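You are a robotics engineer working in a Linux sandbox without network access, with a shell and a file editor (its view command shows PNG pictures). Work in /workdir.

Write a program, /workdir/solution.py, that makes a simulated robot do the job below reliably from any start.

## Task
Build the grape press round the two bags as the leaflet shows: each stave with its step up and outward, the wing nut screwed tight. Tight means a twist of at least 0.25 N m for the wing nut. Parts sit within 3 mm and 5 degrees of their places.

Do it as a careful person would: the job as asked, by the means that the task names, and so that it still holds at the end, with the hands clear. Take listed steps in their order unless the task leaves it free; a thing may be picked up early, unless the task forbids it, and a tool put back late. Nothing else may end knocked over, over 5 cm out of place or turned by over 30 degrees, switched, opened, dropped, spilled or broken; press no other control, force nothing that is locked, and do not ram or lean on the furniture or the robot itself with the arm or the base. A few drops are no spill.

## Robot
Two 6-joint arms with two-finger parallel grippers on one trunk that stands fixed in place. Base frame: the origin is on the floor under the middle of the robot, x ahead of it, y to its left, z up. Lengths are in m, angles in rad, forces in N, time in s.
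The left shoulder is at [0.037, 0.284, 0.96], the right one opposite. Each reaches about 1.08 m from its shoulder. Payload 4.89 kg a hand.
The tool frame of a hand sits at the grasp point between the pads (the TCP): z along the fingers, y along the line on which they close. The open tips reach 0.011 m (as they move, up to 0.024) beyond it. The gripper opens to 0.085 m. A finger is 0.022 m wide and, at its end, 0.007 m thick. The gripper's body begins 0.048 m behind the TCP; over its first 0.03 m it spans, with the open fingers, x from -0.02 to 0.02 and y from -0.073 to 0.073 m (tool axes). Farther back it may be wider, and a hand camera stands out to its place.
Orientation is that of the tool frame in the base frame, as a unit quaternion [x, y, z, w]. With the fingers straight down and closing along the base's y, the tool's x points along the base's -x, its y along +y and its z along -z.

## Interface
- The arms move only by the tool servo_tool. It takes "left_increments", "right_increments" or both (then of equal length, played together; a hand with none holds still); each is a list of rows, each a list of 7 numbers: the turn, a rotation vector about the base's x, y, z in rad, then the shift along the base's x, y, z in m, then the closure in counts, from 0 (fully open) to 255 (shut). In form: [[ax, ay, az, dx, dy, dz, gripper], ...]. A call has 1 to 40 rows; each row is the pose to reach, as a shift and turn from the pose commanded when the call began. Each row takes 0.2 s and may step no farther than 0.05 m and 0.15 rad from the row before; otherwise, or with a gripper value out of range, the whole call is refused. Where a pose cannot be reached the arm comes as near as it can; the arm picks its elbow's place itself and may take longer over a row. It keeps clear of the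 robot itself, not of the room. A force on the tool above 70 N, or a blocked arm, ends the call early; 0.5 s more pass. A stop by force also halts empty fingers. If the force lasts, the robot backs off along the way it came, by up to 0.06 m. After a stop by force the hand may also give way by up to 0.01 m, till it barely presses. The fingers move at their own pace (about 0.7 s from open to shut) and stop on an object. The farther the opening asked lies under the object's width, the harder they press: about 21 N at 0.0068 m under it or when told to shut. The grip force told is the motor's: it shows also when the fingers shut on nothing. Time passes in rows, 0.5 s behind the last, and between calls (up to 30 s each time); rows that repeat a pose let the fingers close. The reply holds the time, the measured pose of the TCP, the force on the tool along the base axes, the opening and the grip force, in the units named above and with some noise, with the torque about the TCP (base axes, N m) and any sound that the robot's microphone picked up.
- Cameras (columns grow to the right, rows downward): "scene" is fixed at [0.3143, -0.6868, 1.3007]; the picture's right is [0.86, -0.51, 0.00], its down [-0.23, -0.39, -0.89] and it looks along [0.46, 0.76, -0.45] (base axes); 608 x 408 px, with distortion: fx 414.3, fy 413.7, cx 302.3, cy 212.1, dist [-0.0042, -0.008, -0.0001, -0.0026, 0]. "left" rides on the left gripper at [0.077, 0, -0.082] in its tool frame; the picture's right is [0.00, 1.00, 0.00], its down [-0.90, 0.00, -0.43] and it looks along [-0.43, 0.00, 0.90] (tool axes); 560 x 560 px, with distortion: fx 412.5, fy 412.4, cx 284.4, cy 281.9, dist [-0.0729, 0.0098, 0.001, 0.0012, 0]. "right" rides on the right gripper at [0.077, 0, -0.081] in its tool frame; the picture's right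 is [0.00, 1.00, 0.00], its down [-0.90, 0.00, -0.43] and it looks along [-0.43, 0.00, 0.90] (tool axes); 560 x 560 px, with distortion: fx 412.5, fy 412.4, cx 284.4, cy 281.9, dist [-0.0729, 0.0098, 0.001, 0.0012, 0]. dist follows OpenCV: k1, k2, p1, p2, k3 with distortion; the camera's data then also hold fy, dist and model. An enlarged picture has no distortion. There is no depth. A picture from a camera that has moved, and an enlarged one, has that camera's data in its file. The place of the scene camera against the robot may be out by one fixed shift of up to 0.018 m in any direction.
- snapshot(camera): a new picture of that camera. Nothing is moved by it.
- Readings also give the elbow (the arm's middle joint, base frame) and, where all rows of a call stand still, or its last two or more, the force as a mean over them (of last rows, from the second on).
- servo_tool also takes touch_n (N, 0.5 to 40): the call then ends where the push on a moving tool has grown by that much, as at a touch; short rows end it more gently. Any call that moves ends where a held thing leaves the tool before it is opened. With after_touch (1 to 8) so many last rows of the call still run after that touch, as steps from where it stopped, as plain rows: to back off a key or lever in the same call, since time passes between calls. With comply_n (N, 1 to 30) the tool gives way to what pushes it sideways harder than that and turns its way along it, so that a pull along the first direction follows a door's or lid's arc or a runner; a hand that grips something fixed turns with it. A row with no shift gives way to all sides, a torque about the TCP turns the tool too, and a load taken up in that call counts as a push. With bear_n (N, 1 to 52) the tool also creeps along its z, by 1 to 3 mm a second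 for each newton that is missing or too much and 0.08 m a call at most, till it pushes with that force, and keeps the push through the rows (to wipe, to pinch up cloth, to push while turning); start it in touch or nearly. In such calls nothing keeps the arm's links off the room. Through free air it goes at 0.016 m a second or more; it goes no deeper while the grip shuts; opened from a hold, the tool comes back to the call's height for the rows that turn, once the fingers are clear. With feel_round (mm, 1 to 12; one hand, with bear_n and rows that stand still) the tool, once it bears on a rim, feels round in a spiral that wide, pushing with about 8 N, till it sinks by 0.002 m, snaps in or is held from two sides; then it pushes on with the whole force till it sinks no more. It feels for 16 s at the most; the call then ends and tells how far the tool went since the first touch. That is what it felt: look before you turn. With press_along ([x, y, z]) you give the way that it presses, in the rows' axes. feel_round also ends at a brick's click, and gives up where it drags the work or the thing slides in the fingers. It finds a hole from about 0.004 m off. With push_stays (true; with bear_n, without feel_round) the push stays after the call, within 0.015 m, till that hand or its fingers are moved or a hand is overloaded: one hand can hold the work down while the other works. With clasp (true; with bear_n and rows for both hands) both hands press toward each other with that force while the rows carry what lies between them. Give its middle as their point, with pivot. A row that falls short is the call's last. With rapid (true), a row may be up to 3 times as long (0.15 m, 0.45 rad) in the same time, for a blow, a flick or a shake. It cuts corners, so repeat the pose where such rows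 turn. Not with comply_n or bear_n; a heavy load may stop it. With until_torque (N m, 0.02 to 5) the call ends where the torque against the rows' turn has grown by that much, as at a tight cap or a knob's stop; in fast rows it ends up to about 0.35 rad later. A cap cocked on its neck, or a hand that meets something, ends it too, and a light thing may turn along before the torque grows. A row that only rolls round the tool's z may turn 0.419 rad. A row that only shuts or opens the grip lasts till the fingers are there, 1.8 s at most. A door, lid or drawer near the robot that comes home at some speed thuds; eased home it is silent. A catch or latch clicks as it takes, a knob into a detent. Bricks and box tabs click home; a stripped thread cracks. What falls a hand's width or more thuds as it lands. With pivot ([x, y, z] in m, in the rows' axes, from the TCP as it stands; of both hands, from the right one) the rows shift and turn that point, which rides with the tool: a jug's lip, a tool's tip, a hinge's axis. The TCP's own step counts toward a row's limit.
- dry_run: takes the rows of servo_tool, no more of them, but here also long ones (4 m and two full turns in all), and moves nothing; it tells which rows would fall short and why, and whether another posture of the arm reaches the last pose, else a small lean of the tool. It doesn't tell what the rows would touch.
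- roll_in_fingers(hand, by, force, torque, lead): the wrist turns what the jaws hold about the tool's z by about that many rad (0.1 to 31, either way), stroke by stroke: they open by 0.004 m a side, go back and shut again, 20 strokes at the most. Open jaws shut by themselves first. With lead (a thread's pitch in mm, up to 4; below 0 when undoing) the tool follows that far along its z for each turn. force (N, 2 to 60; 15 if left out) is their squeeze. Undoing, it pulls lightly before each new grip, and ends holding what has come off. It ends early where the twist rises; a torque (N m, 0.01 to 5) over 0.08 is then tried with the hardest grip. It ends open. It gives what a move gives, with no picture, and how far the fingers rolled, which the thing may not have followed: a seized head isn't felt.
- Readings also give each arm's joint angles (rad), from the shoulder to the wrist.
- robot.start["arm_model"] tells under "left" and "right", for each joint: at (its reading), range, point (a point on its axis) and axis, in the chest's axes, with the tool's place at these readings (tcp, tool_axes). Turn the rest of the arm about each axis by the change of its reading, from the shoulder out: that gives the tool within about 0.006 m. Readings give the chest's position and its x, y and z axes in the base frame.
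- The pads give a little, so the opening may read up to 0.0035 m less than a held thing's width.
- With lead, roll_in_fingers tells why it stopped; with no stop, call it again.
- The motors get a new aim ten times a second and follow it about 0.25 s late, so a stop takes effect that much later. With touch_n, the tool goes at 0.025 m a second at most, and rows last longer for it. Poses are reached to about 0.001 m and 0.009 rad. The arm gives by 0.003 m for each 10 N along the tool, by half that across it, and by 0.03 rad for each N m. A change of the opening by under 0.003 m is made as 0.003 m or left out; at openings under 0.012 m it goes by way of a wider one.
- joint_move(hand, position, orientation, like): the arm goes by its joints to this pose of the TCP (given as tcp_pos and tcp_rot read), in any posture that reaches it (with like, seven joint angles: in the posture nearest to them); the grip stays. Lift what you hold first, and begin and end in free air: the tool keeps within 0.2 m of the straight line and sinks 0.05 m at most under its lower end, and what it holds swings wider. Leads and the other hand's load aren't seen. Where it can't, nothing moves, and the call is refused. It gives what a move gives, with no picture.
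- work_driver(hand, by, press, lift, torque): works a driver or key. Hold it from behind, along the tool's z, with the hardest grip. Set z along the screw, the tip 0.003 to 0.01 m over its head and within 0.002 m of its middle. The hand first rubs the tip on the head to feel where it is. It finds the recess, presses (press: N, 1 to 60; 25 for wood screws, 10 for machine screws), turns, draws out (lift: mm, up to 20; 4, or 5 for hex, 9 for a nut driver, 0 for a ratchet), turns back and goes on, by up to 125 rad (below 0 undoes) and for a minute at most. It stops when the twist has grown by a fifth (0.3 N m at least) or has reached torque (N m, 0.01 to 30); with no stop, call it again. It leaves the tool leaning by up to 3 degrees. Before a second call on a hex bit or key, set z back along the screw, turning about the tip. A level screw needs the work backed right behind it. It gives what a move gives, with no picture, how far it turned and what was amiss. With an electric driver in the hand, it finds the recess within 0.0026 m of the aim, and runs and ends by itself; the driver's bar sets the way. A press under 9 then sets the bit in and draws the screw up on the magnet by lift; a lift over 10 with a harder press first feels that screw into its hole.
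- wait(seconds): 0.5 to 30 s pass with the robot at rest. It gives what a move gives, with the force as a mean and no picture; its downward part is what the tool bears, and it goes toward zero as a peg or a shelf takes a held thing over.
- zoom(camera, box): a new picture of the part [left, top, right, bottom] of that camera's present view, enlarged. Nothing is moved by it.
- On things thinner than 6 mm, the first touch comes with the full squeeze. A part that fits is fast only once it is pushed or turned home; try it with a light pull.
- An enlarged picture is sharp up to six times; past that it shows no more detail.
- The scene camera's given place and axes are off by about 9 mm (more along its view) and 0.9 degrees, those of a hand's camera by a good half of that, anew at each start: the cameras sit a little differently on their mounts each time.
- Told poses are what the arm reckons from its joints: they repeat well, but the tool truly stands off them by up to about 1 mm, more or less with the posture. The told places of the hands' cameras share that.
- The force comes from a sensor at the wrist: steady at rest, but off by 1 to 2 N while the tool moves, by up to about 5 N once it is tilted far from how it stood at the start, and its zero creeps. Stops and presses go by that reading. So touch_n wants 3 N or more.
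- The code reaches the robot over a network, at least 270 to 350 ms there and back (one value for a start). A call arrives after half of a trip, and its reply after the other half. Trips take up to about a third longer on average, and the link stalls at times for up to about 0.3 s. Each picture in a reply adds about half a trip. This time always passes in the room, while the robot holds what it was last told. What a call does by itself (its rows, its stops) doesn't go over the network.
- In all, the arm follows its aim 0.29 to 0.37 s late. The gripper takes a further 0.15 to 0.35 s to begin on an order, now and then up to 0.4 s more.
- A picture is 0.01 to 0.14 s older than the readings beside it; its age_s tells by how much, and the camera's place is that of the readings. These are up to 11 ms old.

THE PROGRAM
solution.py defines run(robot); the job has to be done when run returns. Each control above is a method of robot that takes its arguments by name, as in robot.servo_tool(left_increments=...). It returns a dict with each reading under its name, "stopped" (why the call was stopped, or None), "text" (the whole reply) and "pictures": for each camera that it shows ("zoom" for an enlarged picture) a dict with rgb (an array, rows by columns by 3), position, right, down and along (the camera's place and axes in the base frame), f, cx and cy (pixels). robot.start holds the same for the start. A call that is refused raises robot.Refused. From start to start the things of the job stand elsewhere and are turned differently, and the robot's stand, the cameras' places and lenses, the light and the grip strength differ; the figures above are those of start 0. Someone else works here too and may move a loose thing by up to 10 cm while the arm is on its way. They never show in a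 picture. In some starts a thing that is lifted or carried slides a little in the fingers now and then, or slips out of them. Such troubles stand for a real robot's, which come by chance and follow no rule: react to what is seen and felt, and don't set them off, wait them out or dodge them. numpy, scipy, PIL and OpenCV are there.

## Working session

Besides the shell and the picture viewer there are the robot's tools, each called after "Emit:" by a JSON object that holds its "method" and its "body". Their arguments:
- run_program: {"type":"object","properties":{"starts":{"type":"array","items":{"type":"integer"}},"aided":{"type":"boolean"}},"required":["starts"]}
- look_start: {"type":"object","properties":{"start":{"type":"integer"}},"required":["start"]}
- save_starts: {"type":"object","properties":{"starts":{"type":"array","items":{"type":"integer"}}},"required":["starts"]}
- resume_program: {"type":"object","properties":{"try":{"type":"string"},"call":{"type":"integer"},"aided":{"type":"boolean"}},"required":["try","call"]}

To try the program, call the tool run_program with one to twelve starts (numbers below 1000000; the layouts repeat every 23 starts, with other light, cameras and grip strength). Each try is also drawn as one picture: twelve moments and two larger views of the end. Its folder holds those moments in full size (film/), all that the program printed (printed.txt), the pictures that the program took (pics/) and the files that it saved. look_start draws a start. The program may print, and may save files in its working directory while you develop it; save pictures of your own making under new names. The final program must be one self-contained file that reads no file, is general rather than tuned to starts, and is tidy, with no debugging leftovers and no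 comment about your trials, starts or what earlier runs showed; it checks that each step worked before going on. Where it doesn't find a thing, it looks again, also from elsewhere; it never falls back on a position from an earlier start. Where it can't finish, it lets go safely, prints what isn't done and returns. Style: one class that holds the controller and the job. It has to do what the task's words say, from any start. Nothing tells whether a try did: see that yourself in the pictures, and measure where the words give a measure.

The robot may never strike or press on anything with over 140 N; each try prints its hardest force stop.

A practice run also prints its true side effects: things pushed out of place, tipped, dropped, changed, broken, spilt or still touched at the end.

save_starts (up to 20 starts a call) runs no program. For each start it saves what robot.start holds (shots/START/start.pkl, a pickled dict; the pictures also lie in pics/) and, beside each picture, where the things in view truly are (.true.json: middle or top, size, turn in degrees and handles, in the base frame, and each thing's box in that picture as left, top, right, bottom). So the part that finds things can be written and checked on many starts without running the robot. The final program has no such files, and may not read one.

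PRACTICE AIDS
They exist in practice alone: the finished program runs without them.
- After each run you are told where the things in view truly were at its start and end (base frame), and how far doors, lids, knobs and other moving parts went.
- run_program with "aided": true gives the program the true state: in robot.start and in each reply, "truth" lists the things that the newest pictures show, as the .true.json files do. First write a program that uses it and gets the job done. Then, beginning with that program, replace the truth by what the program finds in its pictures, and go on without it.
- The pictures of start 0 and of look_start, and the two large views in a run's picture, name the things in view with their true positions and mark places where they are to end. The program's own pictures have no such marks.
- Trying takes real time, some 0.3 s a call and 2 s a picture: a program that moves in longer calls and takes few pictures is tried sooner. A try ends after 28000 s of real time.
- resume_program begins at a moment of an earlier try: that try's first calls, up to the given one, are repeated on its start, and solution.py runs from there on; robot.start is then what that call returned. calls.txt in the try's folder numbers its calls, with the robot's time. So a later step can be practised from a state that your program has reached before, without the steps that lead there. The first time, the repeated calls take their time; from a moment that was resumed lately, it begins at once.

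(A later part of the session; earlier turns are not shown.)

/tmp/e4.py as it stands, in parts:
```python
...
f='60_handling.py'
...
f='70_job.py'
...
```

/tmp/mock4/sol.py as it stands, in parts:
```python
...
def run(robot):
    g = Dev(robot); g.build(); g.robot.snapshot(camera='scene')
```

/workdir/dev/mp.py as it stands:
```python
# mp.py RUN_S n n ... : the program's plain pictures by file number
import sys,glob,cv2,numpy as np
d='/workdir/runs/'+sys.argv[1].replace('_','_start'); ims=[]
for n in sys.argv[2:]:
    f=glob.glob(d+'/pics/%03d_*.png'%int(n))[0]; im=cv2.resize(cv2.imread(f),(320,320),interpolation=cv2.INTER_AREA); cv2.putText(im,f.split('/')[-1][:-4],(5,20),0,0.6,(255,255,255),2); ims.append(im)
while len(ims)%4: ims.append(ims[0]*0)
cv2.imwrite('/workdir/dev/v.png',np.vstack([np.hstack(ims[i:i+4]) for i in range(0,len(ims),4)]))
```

View /workdir/dev/v171a.png

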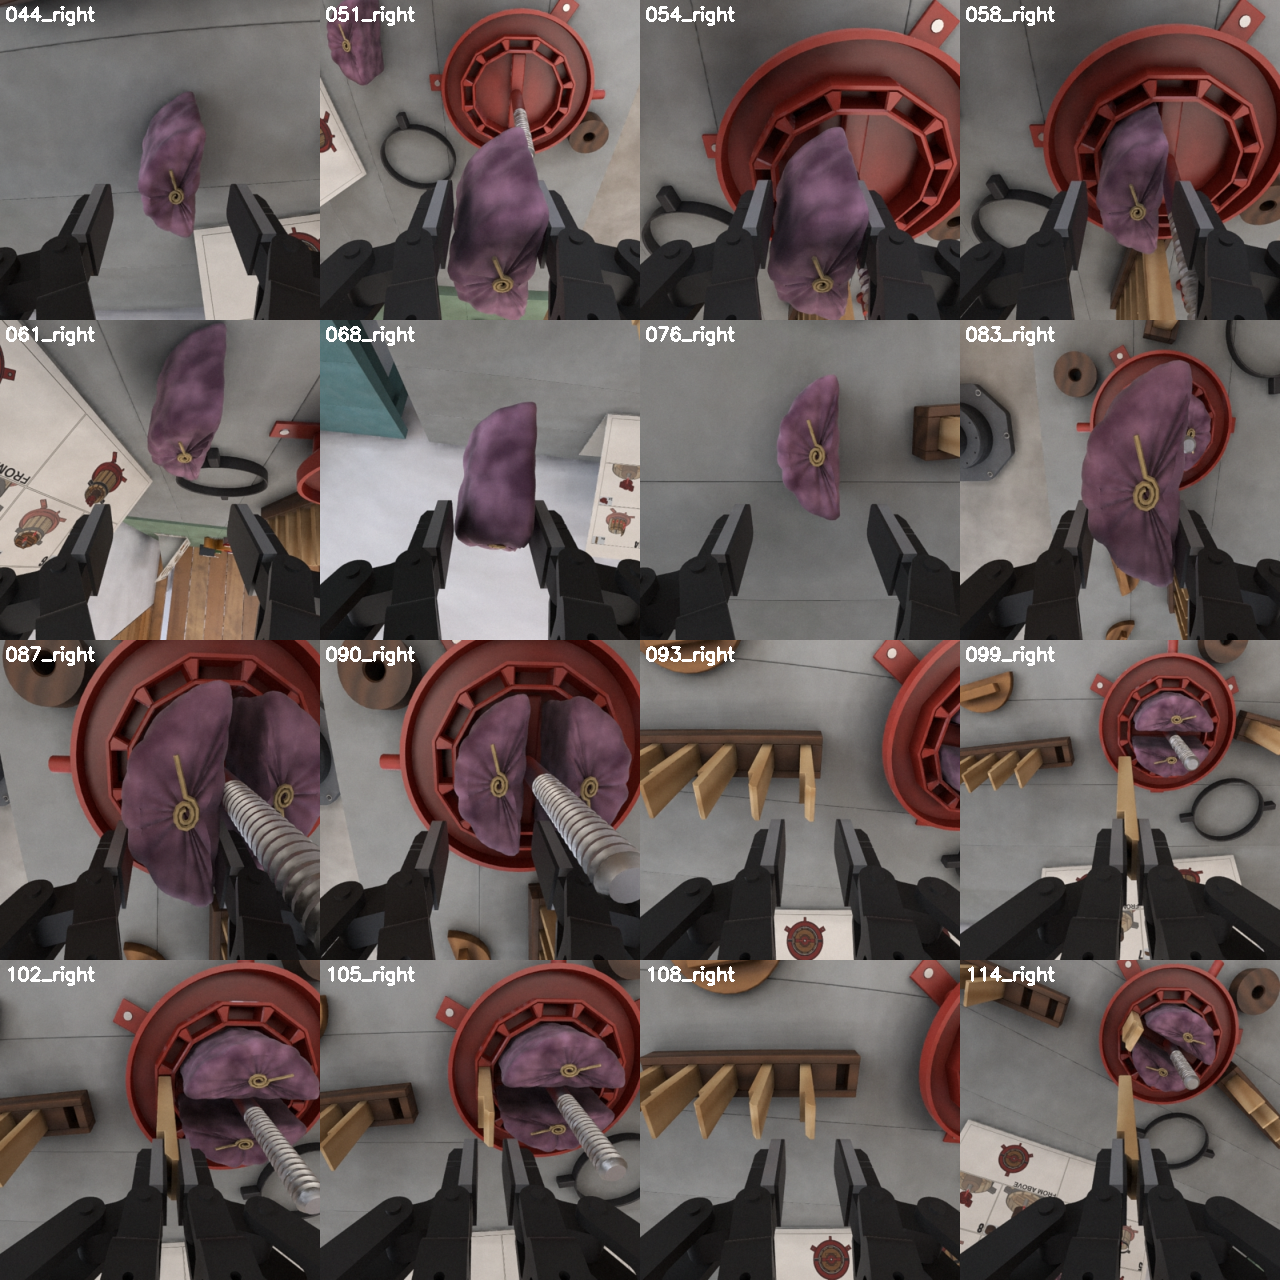

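View /workdir/dev/v171b.png

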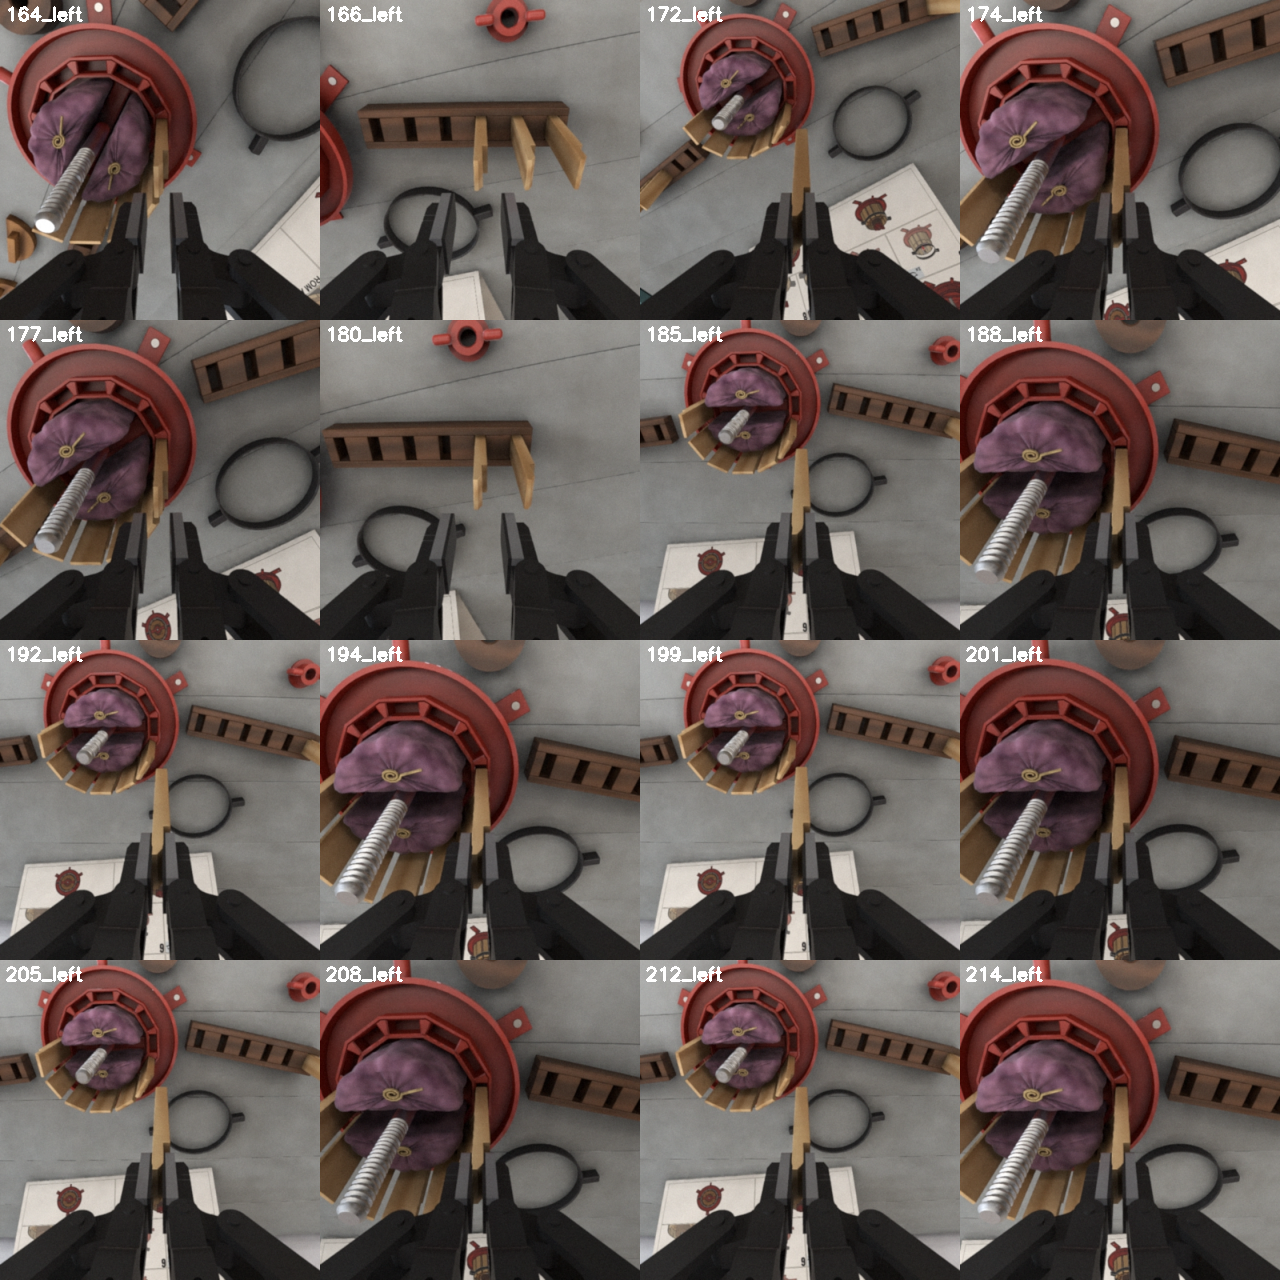

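View /workdir/dev/v171c.png

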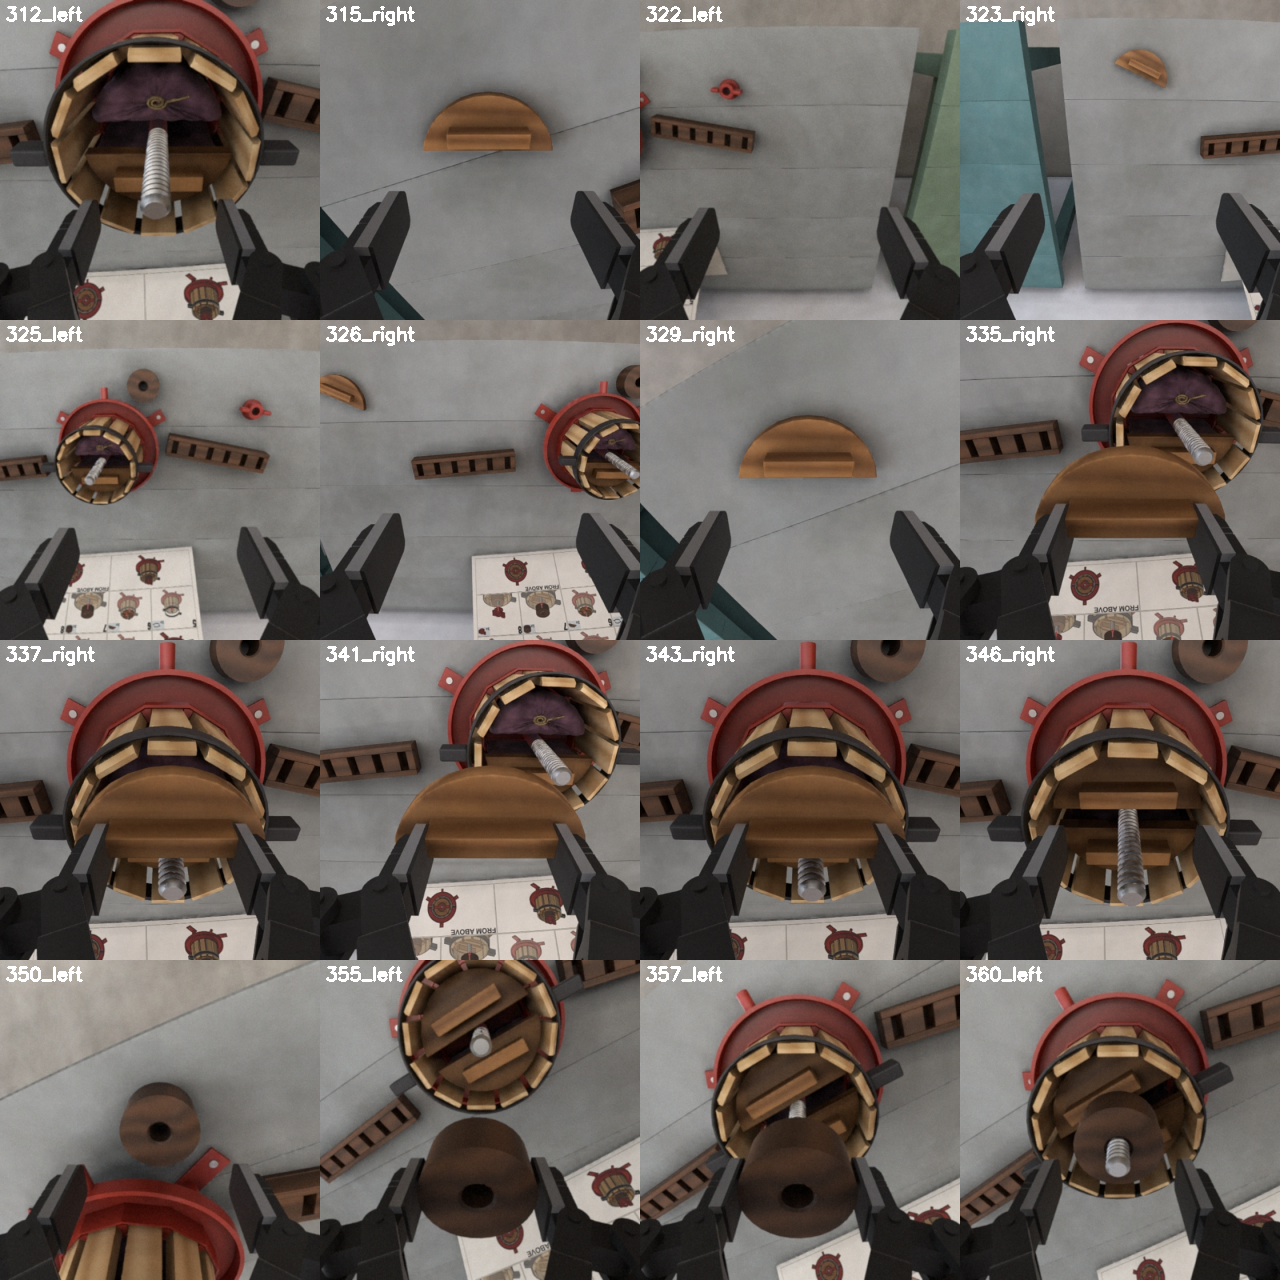

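View /workdir/dev/v175a.png

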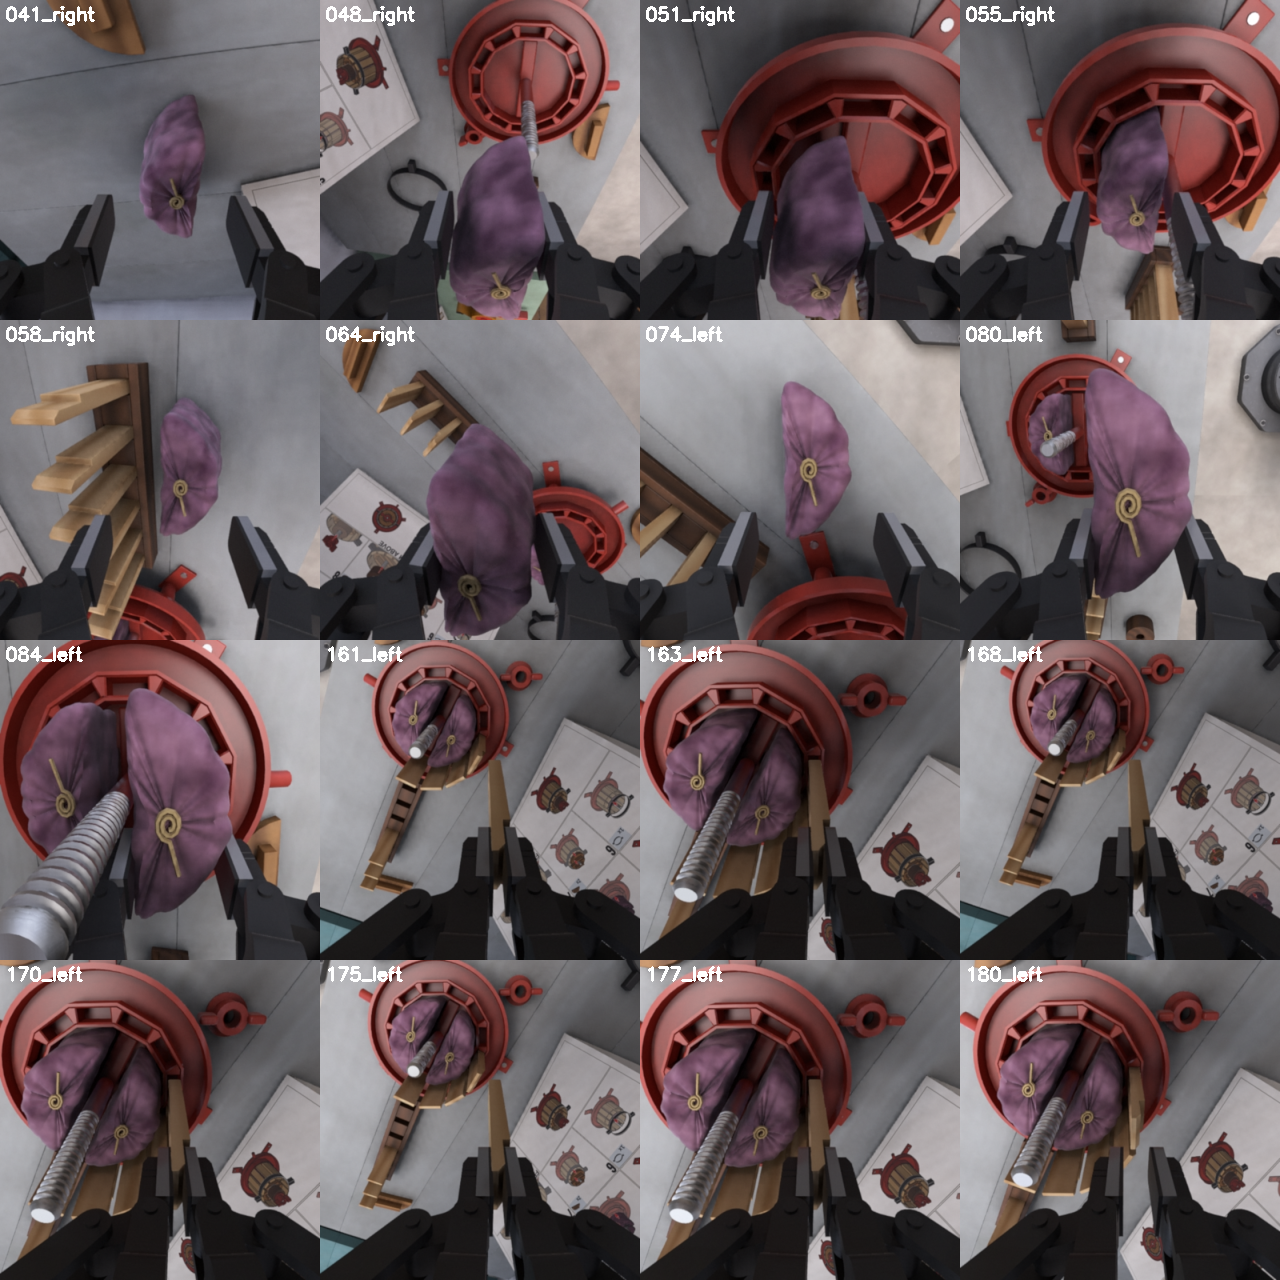

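View /workdir/dev/v169a.png

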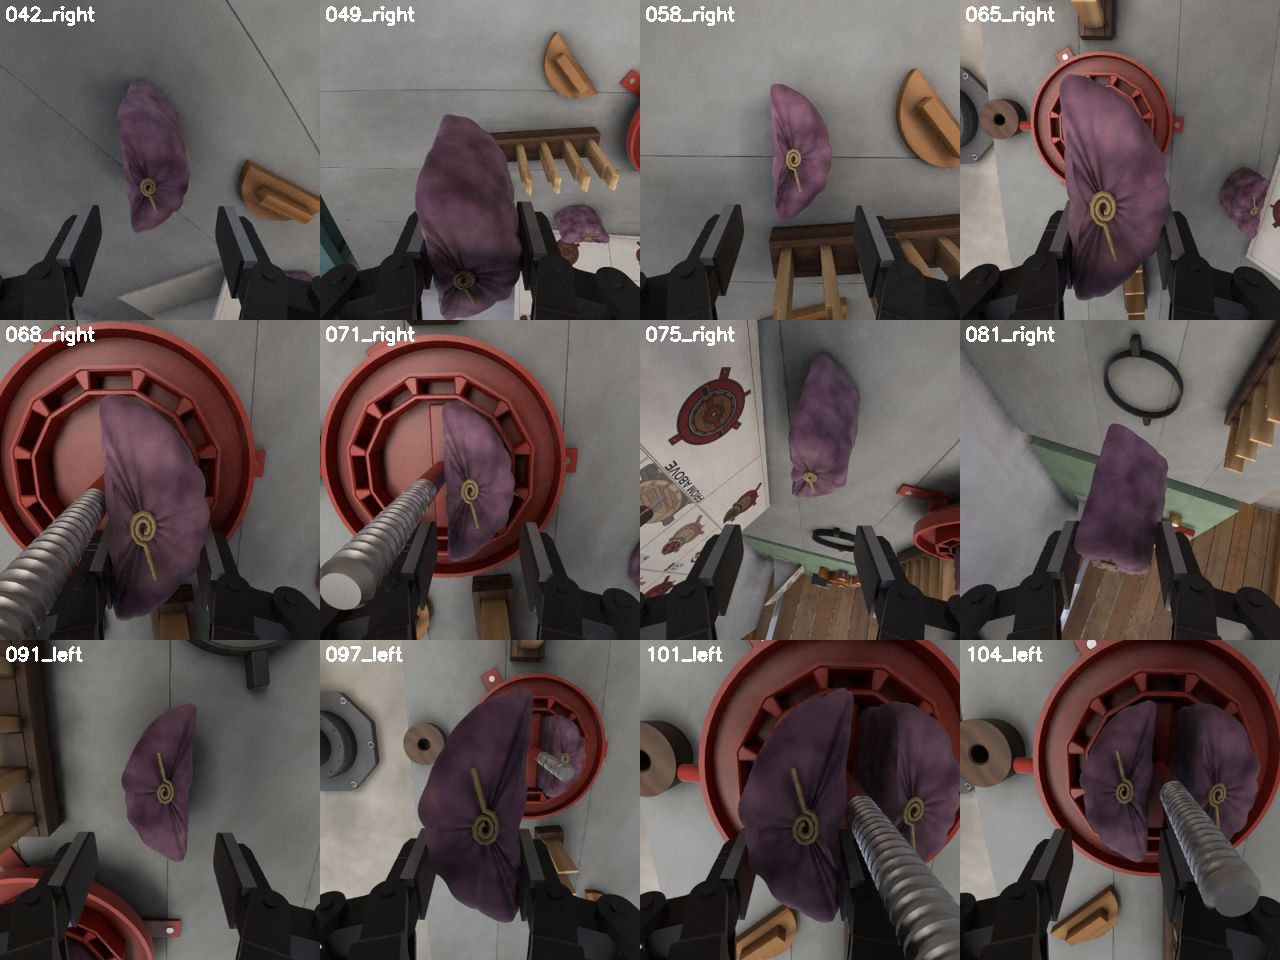

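```bash
cd /workdir; python3 - <<'E'
import re
for s in range(165,177):
    rows=[l.split() for l in open(f'runs/031_start{s}/calls.txt')]
    t=''.join({'servo_tool':'s','snapshot':'P','joint_move':'J','dry_run':'d','wait':'w','zoom':'Z','roll_in_fingers':'R'}.get(r[3],'?') for r in rows)
    surveys=[m.start()+1 for m in re.finditer('PP',t)]
    retries=[m.start()+1 for m in re.finditer('(?=PsssP)',t)]
    tail=len(t)-t.rfind('P')-1
    print(s,len(t),'time',rows[-1][1],'surveys',surveys,'retries',retries,'tail',tail)
E
grep -n "def " solution.py | head -120; sed -n '/def tighten/,/^    def [a-z_]*(/p' solution.py; sed -n 284,300p runs/031_start171/calls.txt
```

```text
165 354 time 935.8 surveys [4, 7, 50, 53] retries [] tail 15
166 362 time 895.0 surveys [4, 7] retries [114] tail 36
167 345 time 906.2 surveys [4, 7] retries [152] tail 15
168 349 time 911.8 surveys [4, 7] retries [149, 162] tail 21
169 372 time 933.6 surveys [4, 7] retries [] tail 21
170 367 time 949.8 surveys [4, 7, 222, 225] retries [167] tail 19
171 403 time 1034.8 surveys [4, 7, 275, 278] retries [152, 158, 164, 170, 289] tail 21
172 368 time 953.3 surveys [4, 7] retries [118] tail 37
173 369 time 939.5 surveys [4, 7, 38, 41] retries [91, 110, 183] tail 23
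174 367 time 932.3 surveys [4, 7] retries [] tail 42
175 399 time 1053.0 surveys [4, 7] retries [101, 126, 132, 138, 156] tail 37
176 341 time 885.0 surveys [4, 7] retries [] tail 17
66:    def __init__(self, robot):
89:    def pose(at=(0, 0, 0), yaw=0.0, turn=None):
97:    def put(T, points):
101:    def turn_of(T):
105:    def yaw_of(T):
109:    def near(cls, A, B, distance, angle):
113:    def wrap(angle):
117:    def prism(outline, low, high):
122:    def box(cls, xs, ys, zs):
126:    def arc(radius, corners, half=np.pi):
131:    def part_shapes(cls):
135:        def segment(radius, flat):
163:    def socket_rims():
172:    def tip(width):
177:    def hand_shape(cls, width):
193:    def surface(piece, step):
204:    def walls(pieces):
209:    def room(points, walls):
221:    def note(self, reading):
230:    def tool_pose(cls, at, yaw=0.0, lean=(0, 0)):
234:    def wrist(self, hand, T):
246:    def posture(self, hand, T):
253:    def arm_clear(self, hand, T, walls):
261:    def reaches(self, hand, T, spare=0.0):
265:    def lowest(self, hand):
273:    def within_reach(self, hand, T, points):
287:    def raised(self, hand, T, level=None):
293:    def way(self, hand, goals, step, turn=0.1, start=None):
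296:        def numbers(T):
303:        def foot(T):
316:    def play(self, ways, **options):
343:    def closure(self, hand):
346:    def travel(self, goals):
358:    def park(self, hand):
363:    def go(self, hand, goal):
367:    def withdraw(self):
373:    def above(self, T, height):
378:    def look(self, hand):
383:    def view_of(self, hand, picture):
400:    def told_camera(picture):
406:    def camera(self, view):
409:    def project(self, view, points):
415:    def paint(size, patches):
423:    def render(self, view, pieces):
427:    def sample(image, pixels, outside=0):
435:    def in_sight(self, view, pixels):
438:    def table_grid(self, area, step, height):
442:    def balance(self, views):
449:    def colours(self, view):
456:            def rise(x, low, high):
469:    def uncovered(self, view, points, others):
479:    def outline(self, view, pieces, T, others=()):
502:    def edges(self, view, pixels, normals, span, colour=None):
521:    def observe(self, view, kind, pieces, T, span, others=()):
524:        def found(points, normals, colour, lumps=0.0):
543:    def fit(self, views, kind, T, spread, spans=(12, 6, 3, 2), others=(), pieces=None, frame=None):
555:        def moved(c):
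558:        def misses(c):
581:    def footprints(self, views, colour, levels, step):
591:    def detect(self, views, kind, step=0.002):
623:    def calibrate(self, hand, views, press):
628:        def adopt(x):
636:            def misses(x):
647:    def facing(self, point, yaw, height, back=0.02):
652:    def survey(self, shift=0.0):
662:    def turned_press(self, views, press):
676:    def find_press(self, views):
695:    def pieces(self, kind, T):
698:    def middle(self, kind, T):
702:    def surroundings(self, hand, spot, but=None, radius=0.15, with_press=True):
711:    def slots(self, rack):
714:    def stave_in(self, slot):
717:    def steepest(self, views, spot, count=3):
719:        def slant(view):
726:    def best_fit(self, views, kind, T, turns, but=None, spread=0.008, spans=(14, 10, 6, 3, 2), pieces=None):
736:    def side_views(self, rack):
745:    def find_staves(self, views, rack):
747:        def wooden(slot):
764:    def find_standing(self, views, kind):
777:    def find_parts(self, views):
786:    def review(self, views):
795:    def every(self, kind):
798:    def missing(self, kind):
801:    def forget(self, thing):
806:    def evidence(self, view, kind):
824:    def skin(self, kind, count):
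833:    def guesses(self, views, kind, area, step):
839:        def gain(view, image, points):
843:        def score(turns, spots):
872:    def settled(self, kind, T):
884:    def tied(self, views, T, others=()):
895:    def buried(self, kind, T):
904:    def stray_pose(self, views, kind, spot):
909:        def best_of(starts):
913:        def turned(T, count, axis=(0, 0, 1)):
932:    def close_views(self, spot):
942:    def hunt(self, views, kind, spot=None):
959:    def look_round(self, lost=None, views=None):
981:    def bites(kind, upright):
1014:    def holds(self, part, rough=False):
1048:    def strain(self, hand, T):
1055:    def misgiving(self, hand, hold):
1060:    def options(self, part, places, holds):
1074:    def clearance(self, T, opening, walls):
1083:    def cramp(self, T, opening, walls):
1088:    def taking(self, part, hold, walls, others):
1098:    def plan(self, part, places, holds=None):
1123:    def stations(self, part, rests=None, zone=(0, 0.92)):
1137:    def detour(self, part, onward, rests=None, stride=1):
1149:    def by_station(self, part, places):
1153:    def on_edge(self, part, grip, opening):
1164:    def tumble(self, part):
1181:    def rescue(self, part, places):
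1186:        def flat(yaws):
1190:        def righting():
1201:    def slack(self, hand):
1205:    def lands(self, hand, place):
1212:    def retreat(self, plan):
1221:    def way_free(self, part):
1229:        def slides(shift):
    def tighten(self, hand):
        """Screws the held nut down, stroke by stroke. Tells whether it lies on the block with the twist asked for."""
        nut, tight = self.held[hand].part, False
        hand = self.turner(hand, nut)
        if not hand:
            return False
        for _ in range(60):
            gap = nut.pose[2, 3] - TABLE - BLOCK_TOP
            poses = self.turning(hand, self.tool[hand], 0.14 if gap > 0.0015 else 0.04) if self.holding(hand) else []
            if len(poses) < 3:
                self.regrip(hand, nut)
            elif self.play({hand: poses}, bear_n=3, until_torque=0.6 * TWIST) and self.snug(hand):
                tight = gap < 0.004
                break
        self.let_go(hand, 0.072)
        return tight

    # ------------------------------------------------------------------ the job

    def in_press(self, part):
284 710.4 s servo_tool
285 714.9 s servo_tool
286 718.9 s servo_tool
287 719.2 s snapshot
288 726.1 s servo_tool
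289 726.4 s snapshot
290 729.2 s servo_tool
291 730.7 s servo_tool
292 734.4 s servo_tool
293 734.7 s snapshot
294 741.3 s servo_tool
295 741.7 s snapshot
296 745.7 s servo_tool
297 748.9 s servo_tool
298 749.2 s snapshot
299 754.4 s servo_tool
300 757.9 s servo_tool
```

```bash
cd /workdir/dev; cat > around.py <<'E'
import sys,glob,os,subprocess,shutil
s,call=int(sys.argv[1]),int(sys.argv[2])
d=f'/workdir/runs/031_start{s}'
rows=[l.split() for l in open(d+'/calls.txt')]
k=sum(r[3]=='snapshot' for r in rows[:call-1])
pics=sorted(f for f in os.listdir(d+'/pics') if f.endswith('.png') and not f.startswith('000'))
sel=[p[:3] for p in pics[max(0,k-4):k+8]]
subprocess.run(['python3','mp.py',f'031_{s}']+sel); shutil.copy('v.png',f'v{s}r.png')
print(s,[' '.join(r) for r in rows[call-12:call]])
E
python3 around.py 165 50; python3 around.py 170 222; python3 around.py 173 38
```

```text
165 ['39 79.0 s servo_tool', '40 79.4 s snapshot', '41 87.5 s servo_tool', '42 87.8 s snapshot', '43 91.1 s servo_tool', '44 93.7 s servo_tool', '45 94.1 s snapshot', '46 99.6 s servo_tool', '47 100.0 s snapshot', '48 103.5 s servo_tool', '49 106.5 s servo_tool', '50 106.8 s snapshot']
170 ['211 529.6 s snapshot', '212 532.6 s servo_tool', '213 535.4 s servo_tool', '214 535.8 s snapshot', '215 541.7 s servo_tool', '216 545.3 s servo_tool', '217 545.6 s snapshot', '218 550.0 s servo_tool', '219 552.4 s servo_tool', '220 555.7 s servo_tool', '221 558.6 s servo_tool', '222 558.9 s snapshot']
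173 ['27 46.8 s snapshot', '28 50.2 s servo_tool', '29 52.6 s servo_tool', '30 52.9 s snapshot', '31 54.6 s servo_tool', '32 55.0 s snapshot', '33 60.1 s servo_tool', '34 64.1 s servo_tool', '35 64.4 s snapshot', '36 68.7 s servo_tool', '37 70.9 s servo_tool', '38 71.2 s snapshot']
```

View /workdir/dev/v165r.png

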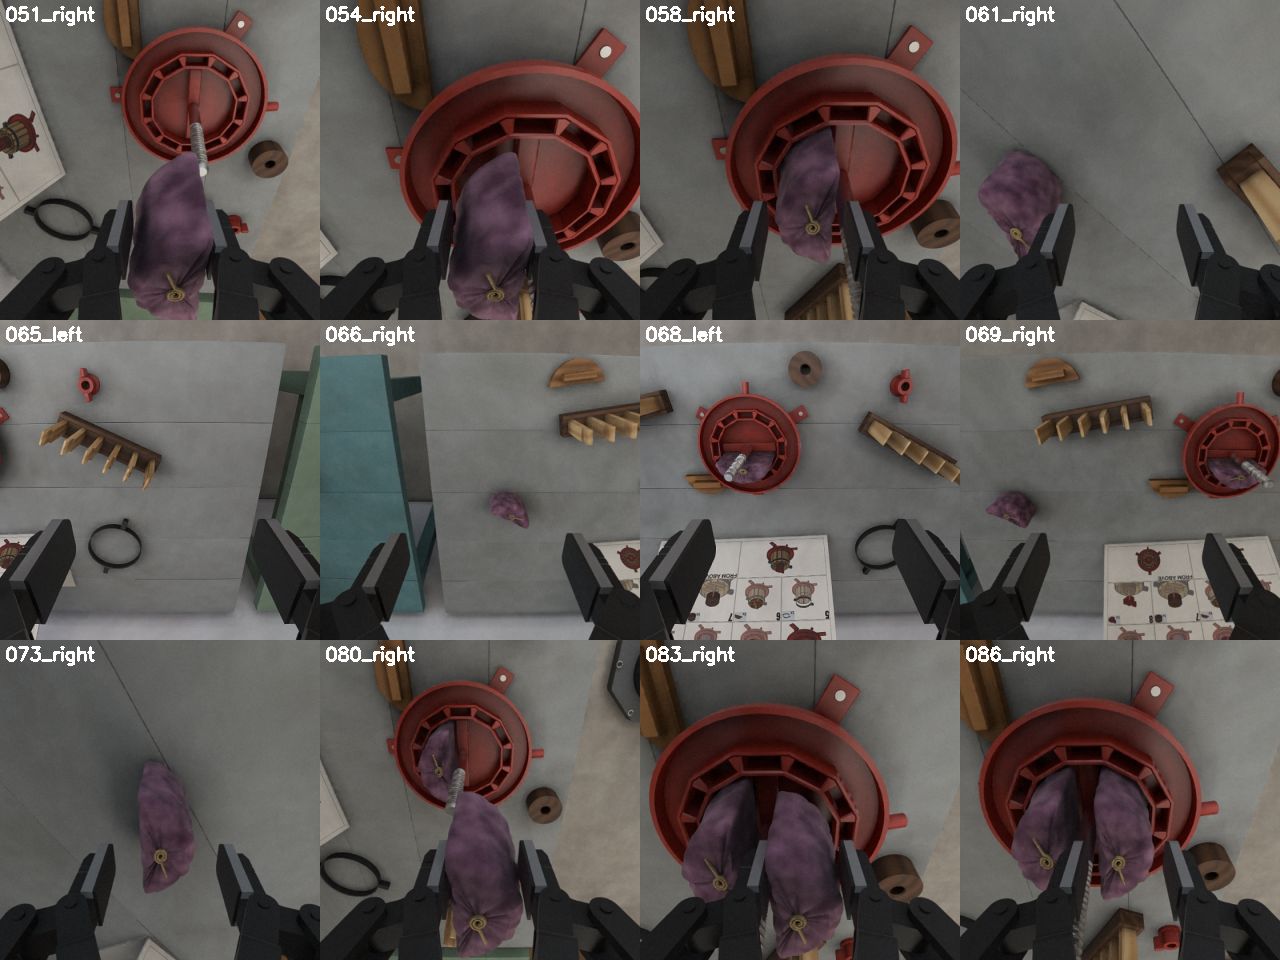

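View /workdir/dev/v170r.png

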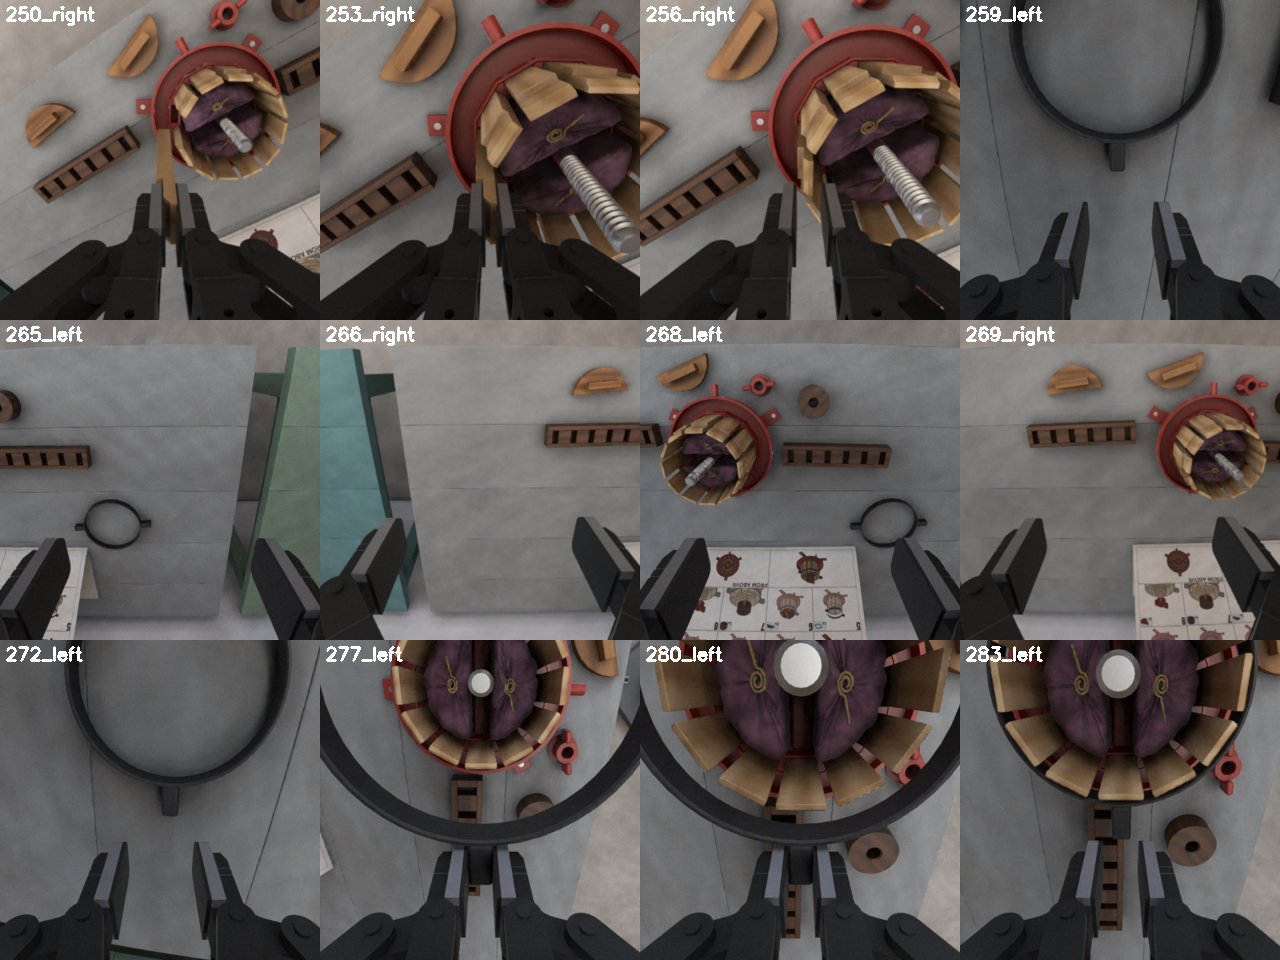

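View /workdir/dev/v173r.png

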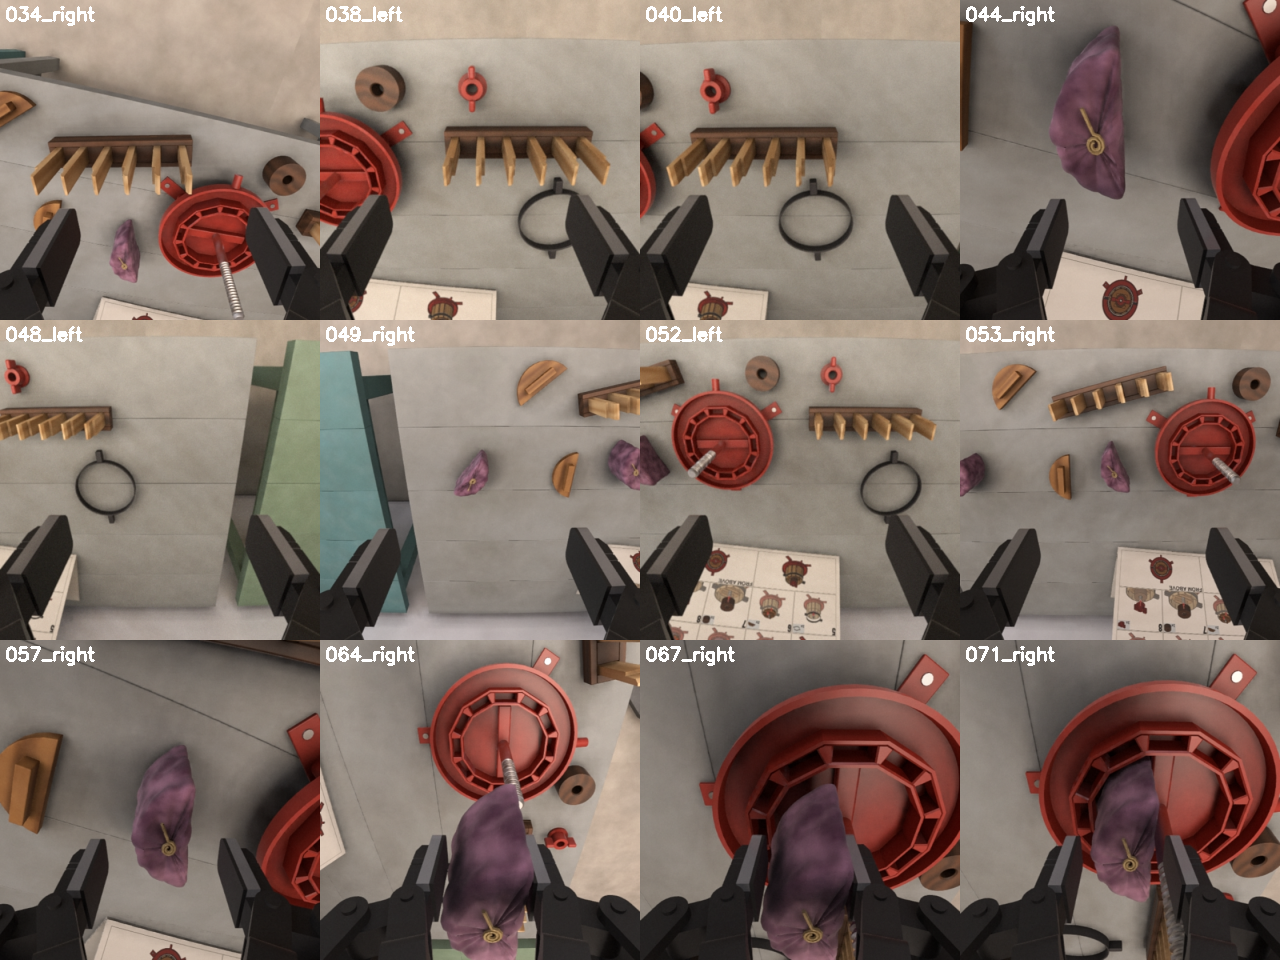

